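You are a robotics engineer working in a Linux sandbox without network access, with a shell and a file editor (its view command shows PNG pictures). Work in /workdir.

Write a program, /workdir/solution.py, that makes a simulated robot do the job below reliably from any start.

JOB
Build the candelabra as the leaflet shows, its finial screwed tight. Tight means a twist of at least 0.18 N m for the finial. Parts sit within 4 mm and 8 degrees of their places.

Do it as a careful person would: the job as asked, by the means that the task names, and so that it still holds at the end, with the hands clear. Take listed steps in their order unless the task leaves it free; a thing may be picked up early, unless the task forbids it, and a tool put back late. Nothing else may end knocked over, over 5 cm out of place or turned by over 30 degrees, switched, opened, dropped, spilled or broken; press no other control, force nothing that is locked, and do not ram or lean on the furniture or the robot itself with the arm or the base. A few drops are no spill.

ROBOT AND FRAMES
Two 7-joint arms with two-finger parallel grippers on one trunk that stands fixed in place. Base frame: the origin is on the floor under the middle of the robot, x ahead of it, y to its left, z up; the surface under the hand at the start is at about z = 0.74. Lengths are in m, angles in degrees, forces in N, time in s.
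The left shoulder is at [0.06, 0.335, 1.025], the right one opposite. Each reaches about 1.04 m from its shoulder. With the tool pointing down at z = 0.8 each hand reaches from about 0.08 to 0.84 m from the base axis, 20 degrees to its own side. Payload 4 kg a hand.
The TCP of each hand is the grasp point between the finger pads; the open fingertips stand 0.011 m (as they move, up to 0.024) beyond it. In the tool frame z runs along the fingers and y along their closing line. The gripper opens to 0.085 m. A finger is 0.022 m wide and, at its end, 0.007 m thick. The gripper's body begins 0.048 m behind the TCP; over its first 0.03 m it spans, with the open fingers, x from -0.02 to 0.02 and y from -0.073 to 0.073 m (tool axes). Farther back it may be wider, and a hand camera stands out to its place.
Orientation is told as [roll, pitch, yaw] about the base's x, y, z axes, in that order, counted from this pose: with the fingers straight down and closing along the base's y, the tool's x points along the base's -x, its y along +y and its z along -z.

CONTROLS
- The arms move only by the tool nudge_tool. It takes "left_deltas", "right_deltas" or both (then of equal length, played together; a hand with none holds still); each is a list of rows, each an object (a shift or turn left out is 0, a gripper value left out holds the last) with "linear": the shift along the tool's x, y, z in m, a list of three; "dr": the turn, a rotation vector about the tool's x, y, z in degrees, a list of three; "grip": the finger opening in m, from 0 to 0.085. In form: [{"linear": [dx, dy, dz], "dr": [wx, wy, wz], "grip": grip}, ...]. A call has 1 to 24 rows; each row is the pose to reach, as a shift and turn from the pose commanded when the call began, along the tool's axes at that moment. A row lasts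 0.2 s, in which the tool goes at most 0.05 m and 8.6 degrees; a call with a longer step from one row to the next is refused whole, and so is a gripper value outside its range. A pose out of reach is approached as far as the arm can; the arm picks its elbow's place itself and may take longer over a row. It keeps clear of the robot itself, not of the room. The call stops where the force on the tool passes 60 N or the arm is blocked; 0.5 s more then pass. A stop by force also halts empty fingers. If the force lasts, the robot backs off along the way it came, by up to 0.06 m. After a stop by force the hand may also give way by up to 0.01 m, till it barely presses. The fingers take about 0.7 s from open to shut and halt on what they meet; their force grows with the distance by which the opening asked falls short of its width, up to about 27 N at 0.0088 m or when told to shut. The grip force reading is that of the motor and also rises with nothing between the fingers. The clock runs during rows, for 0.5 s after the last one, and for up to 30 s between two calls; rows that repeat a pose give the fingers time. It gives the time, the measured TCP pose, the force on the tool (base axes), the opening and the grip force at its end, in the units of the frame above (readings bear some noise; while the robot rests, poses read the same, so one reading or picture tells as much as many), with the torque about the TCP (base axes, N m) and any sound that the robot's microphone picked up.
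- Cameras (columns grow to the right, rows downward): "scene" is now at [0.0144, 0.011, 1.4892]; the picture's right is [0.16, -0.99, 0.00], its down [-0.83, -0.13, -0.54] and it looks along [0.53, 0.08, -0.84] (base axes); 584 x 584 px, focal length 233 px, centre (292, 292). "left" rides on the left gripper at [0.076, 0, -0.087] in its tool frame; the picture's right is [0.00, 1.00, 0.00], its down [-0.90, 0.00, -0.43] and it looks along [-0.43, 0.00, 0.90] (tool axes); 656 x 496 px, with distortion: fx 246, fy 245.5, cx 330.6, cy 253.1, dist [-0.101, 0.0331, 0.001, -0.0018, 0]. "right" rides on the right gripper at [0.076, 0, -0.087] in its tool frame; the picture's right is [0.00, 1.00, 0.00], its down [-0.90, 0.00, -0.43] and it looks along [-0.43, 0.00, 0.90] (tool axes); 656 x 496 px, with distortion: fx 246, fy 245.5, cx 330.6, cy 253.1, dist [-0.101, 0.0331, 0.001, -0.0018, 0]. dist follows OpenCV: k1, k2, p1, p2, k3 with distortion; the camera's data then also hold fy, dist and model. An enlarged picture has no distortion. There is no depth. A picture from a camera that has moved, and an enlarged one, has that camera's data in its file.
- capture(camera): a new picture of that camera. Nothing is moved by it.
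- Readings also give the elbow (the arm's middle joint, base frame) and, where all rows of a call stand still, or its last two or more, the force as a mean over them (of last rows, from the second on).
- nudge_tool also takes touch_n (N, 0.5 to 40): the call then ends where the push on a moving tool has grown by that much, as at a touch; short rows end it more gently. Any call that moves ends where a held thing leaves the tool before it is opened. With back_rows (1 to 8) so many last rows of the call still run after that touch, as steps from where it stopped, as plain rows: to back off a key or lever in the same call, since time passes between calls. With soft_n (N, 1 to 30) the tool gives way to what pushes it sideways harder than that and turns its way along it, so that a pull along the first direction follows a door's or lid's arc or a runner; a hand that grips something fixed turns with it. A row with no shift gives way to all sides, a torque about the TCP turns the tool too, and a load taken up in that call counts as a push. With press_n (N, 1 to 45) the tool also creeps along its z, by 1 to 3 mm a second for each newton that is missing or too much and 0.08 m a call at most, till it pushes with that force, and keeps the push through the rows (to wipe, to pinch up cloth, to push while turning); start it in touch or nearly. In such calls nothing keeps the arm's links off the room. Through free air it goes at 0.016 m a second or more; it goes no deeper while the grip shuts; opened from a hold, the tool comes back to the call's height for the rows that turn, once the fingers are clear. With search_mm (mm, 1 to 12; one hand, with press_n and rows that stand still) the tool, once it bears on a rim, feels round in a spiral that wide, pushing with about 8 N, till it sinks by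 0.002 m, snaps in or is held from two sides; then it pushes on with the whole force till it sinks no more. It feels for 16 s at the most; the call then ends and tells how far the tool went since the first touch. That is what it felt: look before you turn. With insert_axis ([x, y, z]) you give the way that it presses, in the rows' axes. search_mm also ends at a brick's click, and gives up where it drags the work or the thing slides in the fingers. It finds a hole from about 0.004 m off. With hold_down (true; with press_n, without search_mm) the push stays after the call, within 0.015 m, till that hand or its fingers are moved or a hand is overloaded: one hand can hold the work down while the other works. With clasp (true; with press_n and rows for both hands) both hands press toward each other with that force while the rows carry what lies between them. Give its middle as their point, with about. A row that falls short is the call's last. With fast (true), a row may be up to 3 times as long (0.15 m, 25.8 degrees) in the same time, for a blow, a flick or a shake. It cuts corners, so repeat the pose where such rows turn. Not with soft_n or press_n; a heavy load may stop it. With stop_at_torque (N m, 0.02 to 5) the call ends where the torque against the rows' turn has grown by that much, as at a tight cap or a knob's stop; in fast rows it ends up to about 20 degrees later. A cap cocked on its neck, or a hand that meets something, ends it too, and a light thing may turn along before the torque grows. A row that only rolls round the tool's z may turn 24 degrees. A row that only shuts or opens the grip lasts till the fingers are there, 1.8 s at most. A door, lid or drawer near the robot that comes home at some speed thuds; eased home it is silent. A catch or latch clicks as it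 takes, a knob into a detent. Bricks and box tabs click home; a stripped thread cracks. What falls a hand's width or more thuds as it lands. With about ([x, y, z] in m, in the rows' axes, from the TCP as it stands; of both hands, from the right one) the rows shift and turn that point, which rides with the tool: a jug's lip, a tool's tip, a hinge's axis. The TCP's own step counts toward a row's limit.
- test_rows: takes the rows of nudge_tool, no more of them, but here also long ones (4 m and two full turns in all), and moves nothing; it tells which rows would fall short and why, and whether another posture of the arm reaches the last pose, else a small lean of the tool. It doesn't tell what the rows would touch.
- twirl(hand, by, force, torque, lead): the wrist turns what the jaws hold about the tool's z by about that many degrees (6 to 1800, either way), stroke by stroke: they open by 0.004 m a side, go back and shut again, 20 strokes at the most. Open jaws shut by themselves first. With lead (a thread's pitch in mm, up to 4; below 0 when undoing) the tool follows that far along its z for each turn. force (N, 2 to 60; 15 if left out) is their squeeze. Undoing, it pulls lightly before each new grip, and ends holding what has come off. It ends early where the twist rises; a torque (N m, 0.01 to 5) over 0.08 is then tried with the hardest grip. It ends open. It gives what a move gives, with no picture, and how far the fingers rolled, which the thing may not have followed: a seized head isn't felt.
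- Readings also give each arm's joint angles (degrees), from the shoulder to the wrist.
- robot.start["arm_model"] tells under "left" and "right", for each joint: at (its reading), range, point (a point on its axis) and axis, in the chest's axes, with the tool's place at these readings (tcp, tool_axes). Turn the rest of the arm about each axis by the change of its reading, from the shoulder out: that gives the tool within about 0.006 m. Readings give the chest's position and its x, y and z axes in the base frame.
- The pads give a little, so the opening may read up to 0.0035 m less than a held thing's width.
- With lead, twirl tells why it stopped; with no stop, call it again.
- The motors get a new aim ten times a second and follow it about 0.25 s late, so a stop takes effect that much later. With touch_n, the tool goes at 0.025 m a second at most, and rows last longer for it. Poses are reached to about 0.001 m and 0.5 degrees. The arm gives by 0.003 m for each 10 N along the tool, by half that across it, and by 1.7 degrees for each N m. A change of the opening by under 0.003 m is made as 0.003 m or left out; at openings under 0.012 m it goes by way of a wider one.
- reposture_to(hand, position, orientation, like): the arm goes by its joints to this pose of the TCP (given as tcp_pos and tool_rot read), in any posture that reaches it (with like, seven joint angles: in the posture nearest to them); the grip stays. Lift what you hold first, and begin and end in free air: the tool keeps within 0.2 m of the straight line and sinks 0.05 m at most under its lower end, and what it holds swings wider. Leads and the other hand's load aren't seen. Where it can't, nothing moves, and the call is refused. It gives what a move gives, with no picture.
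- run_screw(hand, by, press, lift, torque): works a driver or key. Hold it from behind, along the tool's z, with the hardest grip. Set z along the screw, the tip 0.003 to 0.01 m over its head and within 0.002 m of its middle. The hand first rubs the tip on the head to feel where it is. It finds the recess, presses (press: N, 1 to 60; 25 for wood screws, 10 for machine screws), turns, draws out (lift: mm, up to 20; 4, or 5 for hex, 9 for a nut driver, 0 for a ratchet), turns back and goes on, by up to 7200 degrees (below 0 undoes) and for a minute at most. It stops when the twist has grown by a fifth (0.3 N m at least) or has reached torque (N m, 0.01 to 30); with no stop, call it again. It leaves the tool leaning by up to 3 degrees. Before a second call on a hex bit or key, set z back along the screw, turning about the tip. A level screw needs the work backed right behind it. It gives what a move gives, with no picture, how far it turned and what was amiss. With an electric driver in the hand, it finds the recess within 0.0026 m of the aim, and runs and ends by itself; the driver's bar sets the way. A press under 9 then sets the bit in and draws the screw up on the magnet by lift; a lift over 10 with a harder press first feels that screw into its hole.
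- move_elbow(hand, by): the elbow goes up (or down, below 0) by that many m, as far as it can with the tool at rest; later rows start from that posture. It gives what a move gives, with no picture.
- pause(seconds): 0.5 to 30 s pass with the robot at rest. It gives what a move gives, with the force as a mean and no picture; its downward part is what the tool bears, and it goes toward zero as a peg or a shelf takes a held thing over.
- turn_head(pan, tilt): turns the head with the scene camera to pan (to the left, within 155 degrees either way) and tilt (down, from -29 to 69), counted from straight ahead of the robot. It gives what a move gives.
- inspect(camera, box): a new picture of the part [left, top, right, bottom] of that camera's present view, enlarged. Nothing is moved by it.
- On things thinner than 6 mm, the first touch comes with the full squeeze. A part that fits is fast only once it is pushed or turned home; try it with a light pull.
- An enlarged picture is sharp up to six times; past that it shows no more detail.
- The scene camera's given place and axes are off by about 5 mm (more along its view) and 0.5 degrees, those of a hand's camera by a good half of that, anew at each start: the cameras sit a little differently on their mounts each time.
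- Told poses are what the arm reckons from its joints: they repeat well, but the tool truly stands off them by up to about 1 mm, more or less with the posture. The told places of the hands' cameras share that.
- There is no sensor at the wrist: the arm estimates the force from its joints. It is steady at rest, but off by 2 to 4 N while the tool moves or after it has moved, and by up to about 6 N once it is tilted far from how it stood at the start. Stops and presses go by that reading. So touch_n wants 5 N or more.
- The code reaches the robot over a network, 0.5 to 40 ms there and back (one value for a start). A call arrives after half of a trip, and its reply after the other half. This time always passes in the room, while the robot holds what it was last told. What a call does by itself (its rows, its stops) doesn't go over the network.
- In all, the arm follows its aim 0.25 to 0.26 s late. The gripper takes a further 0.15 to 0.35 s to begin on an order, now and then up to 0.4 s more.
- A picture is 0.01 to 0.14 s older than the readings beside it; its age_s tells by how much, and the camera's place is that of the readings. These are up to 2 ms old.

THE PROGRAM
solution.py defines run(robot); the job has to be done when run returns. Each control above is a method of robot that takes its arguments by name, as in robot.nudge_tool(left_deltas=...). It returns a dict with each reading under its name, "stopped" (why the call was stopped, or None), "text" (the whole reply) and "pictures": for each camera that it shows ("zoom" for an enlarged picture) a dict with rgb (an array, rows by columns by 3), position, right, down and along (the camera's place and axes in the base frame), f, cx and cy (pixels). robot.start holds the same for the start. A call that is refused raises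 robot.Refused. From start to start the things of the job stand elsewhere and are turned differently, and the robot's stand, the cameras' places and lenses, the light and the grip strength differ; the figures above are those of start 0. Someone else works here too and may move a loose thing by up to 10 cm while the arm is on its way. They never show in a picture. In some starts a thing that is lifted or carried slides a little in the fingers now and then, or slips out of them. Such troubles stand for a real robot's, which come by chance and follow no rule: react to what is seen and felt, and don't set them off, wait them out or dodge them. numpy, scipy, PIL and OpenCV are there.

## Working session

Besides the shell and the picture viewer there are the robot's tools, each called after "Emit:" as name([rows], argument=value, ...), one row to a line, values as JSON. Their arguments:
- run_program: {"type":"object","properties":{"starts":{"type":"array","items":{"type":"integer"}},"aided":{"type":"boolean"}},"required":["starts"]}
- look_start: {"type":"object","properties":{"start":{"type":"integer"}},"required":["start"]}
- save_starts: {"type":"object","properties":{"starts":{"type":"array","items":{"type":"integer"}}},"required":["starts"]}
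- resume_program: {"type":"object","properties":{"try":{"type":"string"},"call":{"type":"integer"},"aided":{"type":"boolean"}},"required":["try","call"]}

Start 0 reads:
time: 0.0
left_tcp_pos: [0.5071, 0.1955, 1.0149]
left_tool_rot: [0.0, 0.0, 0.1]
left_wrist_force: [0.0, 0.0, 0.0]
left_ft_torque: [0.0, 0.0, 0.0]
left_gripper_width: 0.0852
left_finger_force: 0.0
left_joint angles: [-3.9, 26.6, -32.1, 82.2, 14.2, 75.2, 150.9]
left_elbow: [0.2441, 0.349, 1.403]
right_tcp_pos: [0.5039, -0.2028, 0.9916]
right_tool_rot: [0.0, 0.0, 0.1]
right_wrist_force: [0.0, 0.0, 0.0]
right_ft_torque: [0.0, 0.0, 0.0]
right_gripper_width: 0.0852
right_finger_force: 0.1
right_joint angles: [-14.8, 31.6, -49.7, 85.9, 24.6, 73.9, 142.5]
right_elbow: [0.2679, -0.3931, 1.3861]
chest position: [0.0, -0.0001, 1.0248]
chest axes: [[1.0, 0.0004, 0.0], [-0.0004, 1.0, 0.0], [0.0, 0.0, 1.0]]
head pan, tilt: [8.9, 57.6]
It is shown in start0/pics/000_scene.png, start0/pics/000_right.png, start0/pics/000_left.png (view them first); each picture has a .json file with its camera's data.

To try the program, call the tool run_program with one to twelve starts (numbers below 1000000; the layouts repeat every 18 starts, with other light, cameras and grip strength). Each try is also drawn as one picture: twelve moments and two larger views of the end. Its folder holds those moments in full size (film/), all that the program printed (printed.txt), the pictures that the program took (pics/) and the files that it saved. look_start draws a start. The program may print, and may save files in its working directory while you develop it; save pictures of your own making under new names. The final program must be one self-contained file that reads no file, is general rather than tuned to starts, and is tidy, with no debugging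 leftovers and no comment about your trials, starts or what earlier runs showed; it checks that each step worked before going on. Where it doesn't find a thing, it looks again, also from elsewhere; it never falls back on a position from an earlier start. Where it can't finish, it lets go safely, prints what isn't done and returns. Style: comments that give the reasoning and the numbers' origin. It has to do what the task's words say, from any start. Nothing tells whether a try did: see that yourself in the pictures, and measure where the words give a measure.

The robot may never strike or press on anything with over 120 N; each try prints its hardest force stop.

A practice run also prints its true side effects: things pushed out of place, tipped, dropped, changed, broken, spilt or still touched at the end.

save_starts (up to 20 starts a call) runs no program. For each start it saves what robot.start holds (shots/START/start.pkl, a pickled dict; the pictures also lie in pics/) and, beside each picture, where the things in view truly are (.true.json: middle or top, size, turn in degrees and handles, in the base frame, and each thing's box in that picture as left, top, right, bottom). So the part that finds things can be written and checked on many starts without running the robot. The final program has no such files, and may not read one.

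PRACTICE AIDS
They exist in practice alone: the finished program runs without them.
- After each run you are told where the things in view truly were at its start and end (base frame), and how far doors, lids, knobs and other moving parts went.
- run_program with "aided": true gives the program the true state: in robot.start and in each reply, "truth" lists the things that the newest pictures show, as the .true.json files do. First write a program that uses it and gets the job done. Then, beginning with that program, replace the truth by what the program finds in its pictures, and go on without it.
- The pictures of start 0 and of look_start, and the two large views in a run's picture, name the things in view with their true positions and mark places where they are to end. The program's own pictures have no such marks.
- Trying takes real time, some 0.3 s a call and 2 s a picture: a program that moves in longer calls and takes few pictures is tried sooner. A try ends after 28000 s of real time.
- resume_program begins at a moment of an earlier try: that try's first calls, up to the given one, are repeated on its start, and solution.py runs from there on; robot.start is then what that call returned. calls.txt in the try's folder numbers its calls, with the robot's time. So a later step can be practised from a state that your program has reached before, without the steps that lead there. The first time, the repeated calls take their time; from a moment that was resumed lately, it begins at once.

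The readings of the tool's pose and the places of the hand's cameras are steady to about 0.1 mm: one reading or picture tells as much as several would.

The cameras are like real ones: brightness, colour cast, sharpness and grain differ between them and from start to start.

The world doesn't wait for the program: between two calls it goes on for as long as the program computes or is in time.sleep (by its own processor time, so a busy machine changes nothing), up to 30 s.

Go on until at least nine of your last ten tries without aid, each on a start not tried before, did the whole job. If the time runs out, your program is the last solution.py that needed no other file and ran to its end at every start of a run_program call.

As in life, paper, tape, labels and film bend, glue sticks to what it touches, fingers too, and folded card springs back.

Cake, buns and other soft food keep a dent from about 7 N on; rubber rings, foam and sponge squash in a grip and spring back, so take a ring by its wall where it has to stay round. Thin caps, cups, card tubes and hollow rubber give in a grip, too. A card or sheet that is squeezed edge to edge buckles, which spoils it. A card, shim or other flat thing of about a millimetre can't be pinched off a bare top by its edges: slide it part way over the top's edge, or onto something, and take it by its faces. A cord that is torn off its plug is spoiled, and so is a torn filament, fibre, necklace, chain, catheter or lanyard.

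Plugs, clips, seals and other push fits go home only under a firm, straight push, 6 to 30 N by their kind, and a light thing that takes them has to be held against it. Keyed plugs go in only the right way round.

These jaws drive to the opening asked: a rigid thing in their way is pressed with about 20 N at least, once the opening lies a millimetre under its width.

```bash
cd /workdir; ls -laR . | head -50; for f in start0/pics/*.json; do echo $f; cat $f; echo; done; nproc; free -g; python3 -c "import cv2, scipy, numpy; print(cv2.__version__, scipy.__version__, numpy.__version__)"
```

```text
.:
total 16
drwxr-xr-x  4 agent agent 4096 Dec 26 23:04 .
drwxr-xr-x 22 root  root  4096 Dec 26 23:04 ..
drwxr-xr-x  2 agent agent 4096 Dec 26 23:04 pics
drwxr-xr-x  3 agent agent 4096 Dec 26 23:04 start0

./pics:
total 8
drwxr-xr-x 2 agent agent 4096 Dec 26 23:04 .
drwxr-xr-x 4 agent agent 4096 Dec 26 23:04 ..

./start0:
total 12
drwxr-xr-x 3 agent agent 4096 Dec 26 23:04 .
drwxr-xr-x 4 agent agent 4096 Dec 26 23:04 ..
drwxr-xr-x 2 agent agent 4096 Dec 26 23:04 pics

./start0/pics:
total 1460
drwxr-xr-x 2 agent agent   4096 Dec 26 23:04 .
drwxr-xr-x 3 agent agent   4096 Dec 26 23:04 ..
-rw-r--r-- 1 agent agent    270 Jan  1  1970 000_left.json
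-rw-r--r-- 1 agent agent 447993 Jan  1  1970 000_left.png
-rw-r--r-- 1 agent agent    268 Jan  1  1970 000_right.json
-rw-r--r-- 1 agent agent 500767 Jan  1  1970 000_right.png
-rw-r--r-- 1 agent agent    197 Jan  1  1970 000_scene.json
-rw-r--r-- 1 agent agent 517267 Jan  1  1970 000_scene.png
start0/pics/000_left.json
{"position": [0.4311, 0.1951, 1.1012], "right": [0.0019, 1.0, 0.0007], "down": [0.9019, -0.002, 0.432], "along": [0.432, -0.0001, -0.9019], "f": 246.0, "cx": 330.6, "cy": 253.1, "fy": 245.5, "dist": [-0.101, 0.0331, 0.001, -0.0018, 0], "model": "radial", "age_s": 0.038}
start0/pics/000_right.json
{"position": [0.4266, -0.2028, 1.0775], "right": [0.0019, 1.0, 0.0009], "down": [0.902, -0.0021, 0.4317], "along": [0.4317, 0.0, -0.902], "f": 246.0, "cx": 330.6, "cy": 253.1, "fy": 245.5, "dist": [-0.101, 0.0331, 0.001, -0.0018, 0], "model": "radial", "age_s": 0.056}
start0/pics/000_scene.json
{"position": [0.0144, 0.011, 1.4892], "right": [0.1554, -0.9879, 0.0], "down": [-0.8342, -0.1312, -0.5357], "along": [0.5292, 0.0832, -0.8444], "f": 232.9, "cx": 292.0, "cy": 292.0, "age_s": 0.033}
2
               total        used        free      shared  buff/cache   available
Mem:               3           0           3           0           0           3
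Swap:              0           0           0
4.12.0 1.16.1 2.3.5
```

View /workdir/start0/pics/000_scene.png

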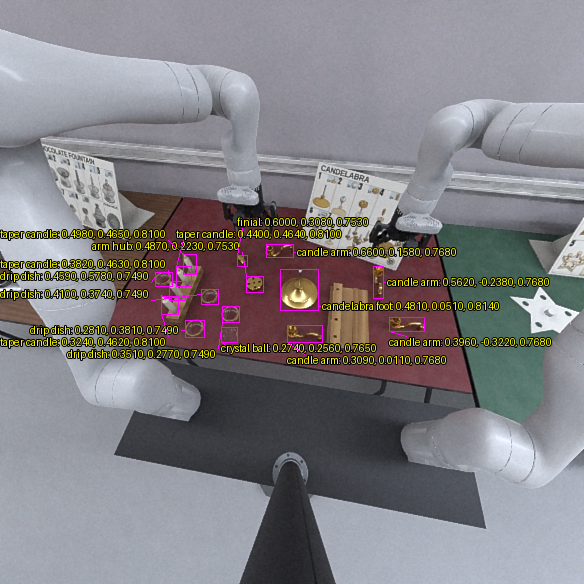

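View /workdir/start0/pics/000_right.png

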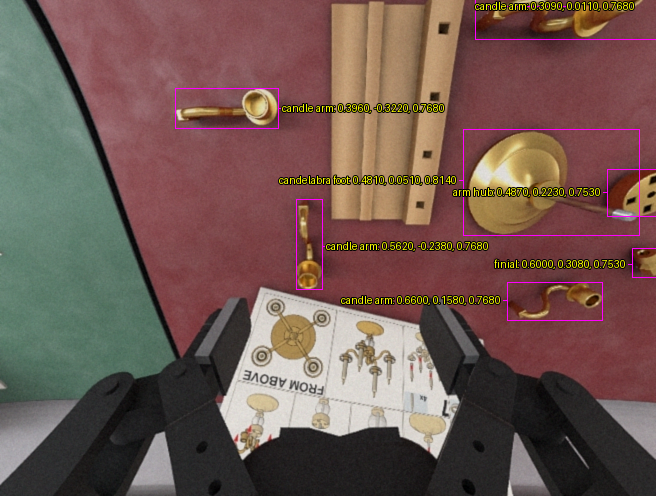

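View /workdir/start0/pics/000_left.png

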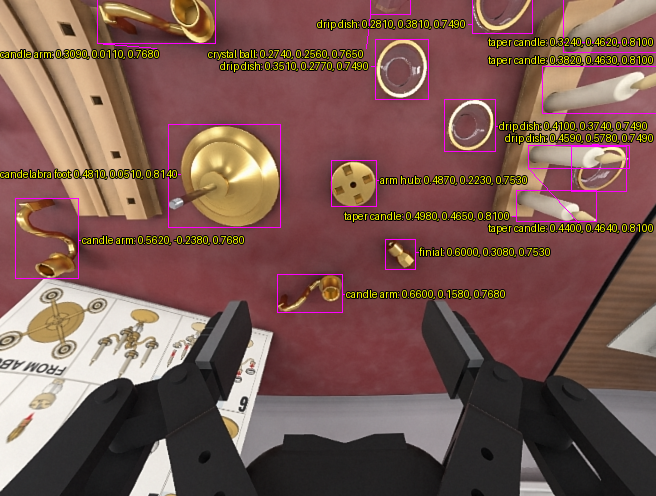

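Emit:
save_starts(starts=[0,1,2,3,4,5,6,7,8,9,10,11,12,13,14,15,16,17])

```text
shots/0: start.pkl, pics/000_scene.true.json, pics/000_right.true.json, pics/000_left.true.json
shots/1: start.pkl, pics/000_scene.true.json, pics/000_right.true.json, pics/000_left.true.json
shots/2: start.pkl, pics/000_scene.true.json, pics/000_right.true.json, pics/000_left.true.json
shots/3: start.pkl, pics/000_scene.true.json, pics/000_right.true.json, pics/000_left.true.json
shots/4: start.pkl, pics/000_scene.true.json, pics/000_right.true.json, pics/000_left.true.json
shots/5: start.pkl, pics/000_scene.true.json, pics/000_right.true.json, pics/000_left.true.json
shots/6: start.pkl, pics/000_scene.true.json, pics/000_right.true.json, pics/000_left.true.json
shots/7: start.pkl, pics/000_scene.true.json, pics/000_right.true.json, pics/000_left.true.json
shots/8: start.pkl, pics/000_scene.true.json, pics/000_right.true.json, pics/000_left.true.json
shots/9: start.pkl, pics/000_scene.true.json, pics/000_right.true.json, pics/000_left.true.json
shots/10: start.pkl, pics/000_scene.true.json, pics/000_right.true.json, pics/000_left.true.json
shots/11: start.pkl, pics/000_scene.true.json, pics/000_right.true.json, pics/000_left.true.json
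shots/12: start.pkl, pics/000_scene.true.json, pics/000_right.true.json, pics/000_left.true.json
shots/13: start.pkl, pics/000_scene.true.json, pics/000_right.true.json, pics/000_left.true.json
shots/14: start.pkl, pics/000_scene.true.json, pics/000_right.true.json, pics/000_left.true.json
shots/15: start.pkl, pics/000_scene.true.json, pics/000_right.true.json, pics/000_left.true.json
shots/16: start.pkl, pics/000_scene.true.json, pics/000_right.true.json, pics/000_left.true.json
shots/17: start.pkl, pics/000_scene.true.json, pics/000_right.true.json, pics/000_left.true.json
```

```bash
cd /workdir; ls -R shots/0; cat shots/0/pics/000_scene.true.json; echo; python3 -c "
import pickle
d=pickle.load(open('shots/0/start.pkl','rb'))
for k,v in d.items():
    if k=='pictures':
        for c,p in v.items(): print(c,{a:(b if a!='rgb' else b.shape) for a,b in p.items()})
    else: print(k,':',v)
"
python3 -c "
from PIL import Image
for g in range(2):
    W=Image.new('RGB',(3*640,3*480))
    for i in range(9):
        im=Image.open(f'shots/{g*9+i}/pics/000_scene.png').crop((130,130,490,400)).resize((640,480),Image.LANCZOS)
        W.paste(im,((i%3)*640,(i//3)*480))
    W.save(f'/tmp/m{g}.png')
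"
```

```text
shots/0:
pics
start.pkl

shots/0/pics:
000_left.json
000_left.png
000_left.true.json
000_right.json
000_right.png
000_right.true.json
000_scene.json
000_scene.png
000_scene.true.json
{"time_s": 0.0, "things": [{"name": "candelabra foot", "centre": [0.481, 0.051, 0.814], "size": [0.14, 0.14, 0.148], "yaw": -47.0, "tilt": 0, "foot_top_z": [0.74, 0.888], "box": [280, 269, 318, 310]}, {"name": "crystal ball", "centre": [0.274, 0.256, 0.765], "size": [0.05, 0.05, 0.05], "yaw": 175.0, "tilt": 0, "foot_top_z": [0.74, 0.79], "box": [221, 327, 237, 342]}, {"name": "arm hub", "centre": [0.487, 0.223, 0.753], "size": [0.06, 0.06, 0.026], "yaw": 113.0, "tilt": 0, "foot_top_z": [0.74, 0.766], "box": [246, 276, 263, 292]}, {"name": "candle arm", "centre": [0.396, -0.322, 0.768], "size": [0.115, 0.036, 0.06], "yaw": 93.0, "tilt": 3, "foot_top_z": [0.735, 0.8], "box": [389, 317, 424, 331]}, {"name": "drip dish", "centre": [0.281, 0.381, 0.749], "size": [0.059, 0.059, 0.017], "yaw": -126.0, "tilt": 0, "foot_top_z": [0.74, 0.757], "box": [185, 320, 204, 337]}, {"name": "taper candle", "centre": [0.324, 0.462, 0.81], "size": [0.02, 0.02, 0.128], "yaw": -89.0, "tilt": 0, "foot_top_z": [0.746, 0.874], "box": [161, 296, 178, 314]}, {"name": "candle arm", "centre": [0.309, 0.011, 0.768], "size": [0.115, 0.036, 0.06], "yaw": 88.0, "tilt": 3, "foot_top_z": [0.735, 0.8], "box": [287, 325, 322, 342]}, {"name": "drip dish", "centre": [0.351, 0.277, 0.749], "size": [0.059, 0.059, 0.017], "yaw": -100.0, "tilt": 0, "foot_top_z": [0.74, 0.757], "box": [222, 306, 239, 322]}, {"name": "taper candle", "centre": [0.382, 0.463, 0.81], "size": [0.02, 0.02, 0.128], "yaw": -89.0, "tilt": 0, "foot_top_z": [0.746, 0.874], "box": [169, 281, 185, 300]}, {"name": "candle arm", "centre": [0.562, -0.238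, 0.768], "size": [0.115, 0.036, 0.06], "yaw": 2.0, "tilt": 3, "foot_top_z": [0.735, 0.8], "box": [373, 266, 383, 298]}, {"name": "drip dish", "centre": [0.459, 0.578, 0.749], "size": [0.059, 0.059, 0.017], "yaw": 148.0, "tilt": 0, "foot_top_z": [0.74, 0.757], "box": [155, 272, 172, 286]}, {"name": "taper candle", "centre": [0.44, 0.464, 0.81], "size": [0.02, 0.02, 0.128], "yaw": -89.0, "tilt": 0, "foot_top_z": [0.746, 0.874], "box": [176, 266, 191, 286]}, {"name": "candle arm", "centre": [0.66, 0.158, 0.768], "size": [0.115, 0.036, 0.06], "yaw": 118.0, "tilt": 3, "foot_top_z": [0.735, 0.8], "box": [266, 244, 293, 257]}, {"name": "drip dish", "centre": [0.41, 0.374, 0.749], "size": [0.059, 0.059, 0.017], "yaw": -12.0, "tilt": 0, "foot_top_z": [0.74, 0.757], "box": [201, 289, 218, 304]}, {"name": "taper candle", "centre": [0.498, 0.465, 0.81], "size": [0.02, 0.02, 0.128], "yaw": -89.0, "tilt": 0, "foot_top_z": [0.746, 0.874], "box": [183, 254, 196, 274]}, {"name": "finial", "centre": [0.6, 0.308, 0.753], "size": [0.026, 0.026, 0.06], "yaw": -134.0, "tilt": 90, "foot_top_z": [0.74, 0.766], "box": [237, 255, 247, 266]}]}
stopped : None
text : time: 0.0
left_tcp_pos: [0.5071, 0.1955, 1.0149]
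left_tool_rot: [0.0, 0.0, 0.1]
left_wrist_force: [0.0, 0.0, 0.0]
left_ft_torque: [0.0, 0.0, 0.0]
left_gripper_width: 0.0852
left_finger_force: 0.0
left_joint angles: [-3.9, 26.6, -32.1, 82.2, 14.2, 75.2, 150.9]
left_elbow: [0.2441, 0.349, 1.403]
right_tcp_pos: [0.5039, -0.2028, 0.9916]
right_tool_rot: [0.0, 0.0, 0.1]
right_wrist_force: [0.0, 0.0, 0.0]
right_ft_torque: [0.0, 0.0, 0.0]
right_gripper_width: 0.0852
right_finger_force: 0.1
right_joint angles: [-14.8, 31.6, -49.7, 85.9, 24.6, 73.9, 142.5]
right_elbow: [0.2679, -0.3931, 1.3861]
chest position: [0.0, -0.0001, 1.0248]
chest axes: [[1.0, 0.0004, 0.0], [-0.0004, 1.0, 0.0], [0.0, 0.0, 1.0]]
head pan, tilt: [8.9, 57.6]
time : 0.0
left_tcp_pos : [0.5071, 0.1955, 1.0149]
left_tool_rot : [0.0, 0.0, 0.1]
left_wrist_force : [0.0, 0.0, 0.0]
left_ft_torque : [0.0, 0.0, 0.0]
left_gripper_width : 0.0852
left_finger_force : 0.0
left_joint angles : [-3.9, 26.6, -32.1, 82.2, 14.2, 75.2, 150.9]
left_elbow : [0.2441, 0.349, 1.403]
right_tcp_pos : [0.5039, -0.2028, 0.9916]
right_tool_rot : [0.0, 0.0, 0.1]
right_wrist_force : [0.0, 0.0, 0.0]
right_ft_torque : [0.0, 0.0, 0.0]
right_gripper_width : 0.0852
right_finger_force : 0.1
right_joint angles : [-14.8, 31.6, -49.7, 85.9, 24.6, 73.9, 142.5]
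right_elbow : [0.2679, -0.3931, 1.3861]
chest position : [0.0, -0.0001, 1.0248]
chest axes : [[1.0, 0.0004, 0.0], [-0.0004, 1.0, 0.0], [0.0, 0.0, 1.0]]
head pan, tilt : [8.9, 57.6]
scene {'position': array([0.0144, 0.011 , 1.4892]), 'right': array([ 0.1554, -0.9879,  0.    ]), 'down': array([-0.8342, -0.1312, -0.5357]), 'along': array([ 0.5292,  0.0832, -0.8444]), 'f': 232.9, 'cx': 292.0, 'cy': 292.0, 'age_s': 0.033, 'rgb': (584, 584, 3)}
right {'position': array([ 0.4266, -0.2028,  1.0775]), 'right': array([1.9e-03, 1.0e+00, 9.0e-04]), 'down': array([ 0.902 , -0.0021,  0.4317]), 'along': array([ 0.4317,  0.    , -0.902 ]), 'f': 246.0, 'cx': 330.6, 'cy': 253.1, 'fy': 245.5, 'dist': array([-0.101 ,  0.0331,  0.001 , -0.0018,  0.    ]), 'model': 'radial', 'age_s': 0.056, 'rgb': (496, 656, 3)}
left {'position': array([0.4311, 0.1951, 1.1012]), 'right': array([1.9e-03, 1.0e+00, 7.0e-04]), 'down': array([ 0.9019, -0.002 ,  0.432 ]), 'along': array([ 4.320e-01, -1.000e-04, -9.019e-01]), 'f': 246.0, 'cx': 330.6, 'cy': 253.1, 'fy': 245.5, 'dist': array([-0.101 ,  0.0331,  0.001 , -0.0018,  0.    ]), 'model': 'radial', 'age_s': 0.038, 'rgb': (496, 656, 3)}
arm_model : {'left': {'at': [-3.94, 26.55, -32.14, 82.24, 14.24, 75.24, 150.88], 'range': [[-175.0, 175.0], [-126.0, 126.0], [-175.0, 175.0], [2.0, 145.0], [-175.0, 175.0], [-117.0, 117.0], [-175.0, 175.0]], 'point': [[0.06, 0.33, -0.1284], [0.0596, 0.3354, 0.0], [0.153, 0.3482, 0.1882], [0.2442, 0.3491, 0.3779], [0.4177, 0.2455, 0.3264], [0.5071, 0.1955, 0.2995], [0.5071, 0.1954, 0.132]], 'axis': [[0.0, 0.0, -1.0], [-0.0687, 0.9976, 0.0], [0.4459, 0.0307, 0.8945], [0.4165, 0.8775, -0.2378], [0.8452, -0.4701, -0.2543], [0.4861, 0.8739, 0.0001], [0.0005, -0.0001, -1.0]], 'slides': [False, False, False, False, False, False, False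], 'tcp': [0.5072, 0.1953, -0.01], 'tool_axes': [[-1.0, -0.0006, -0.0004], [-0.0006, 1.0, -0.0001], [0.0005, -0.0001, -1.0]]}, 'right': {'at': [-14.79, 31.64, -49.7, 85.89, 24.6, 73.88, 142.48], 'range': [[-175.0, 175.0], [-126.0, 126.0], [-175.0, 175.0], [2.0, 145.0], [-175.0, 175.0], [-117.0, 117.0], [-175.0, 175.0]], 'point': [[0.06, -0.33, -0.1284], [0.0586, -0.3352, 0.0], [0.1637, -0.3695, 0.1791], [0.2674, -0.3927, 0.3608], [0.4232, -0.2656, 0.3055], [0.5038, -0.2034, 0.2762], [0.5037, -0.2032, 0.1087]], 'axis': [[0.0, 0.0, 1.0], [0.2553, 0.9669, 0.0], [-0.5071, 0.1339, -0.8514], [-0.4627, 0.7911, 0.4001], [-0.7616, -0.5857, 0.2773], [-0.6096, 0.7927, 0.0001], [-0.0002, -0.0003, 1.0]], 'slides': [False, False, False, False, False, False, False], 'tcp': [0.5038, -0.2031, -0.0333], 'tool_axes': [[-1.0, -0.0007, -0.0002], [-0.0007, 1.0, 0.0003], [0.0002, 0.0003, -1.0]]}}
```

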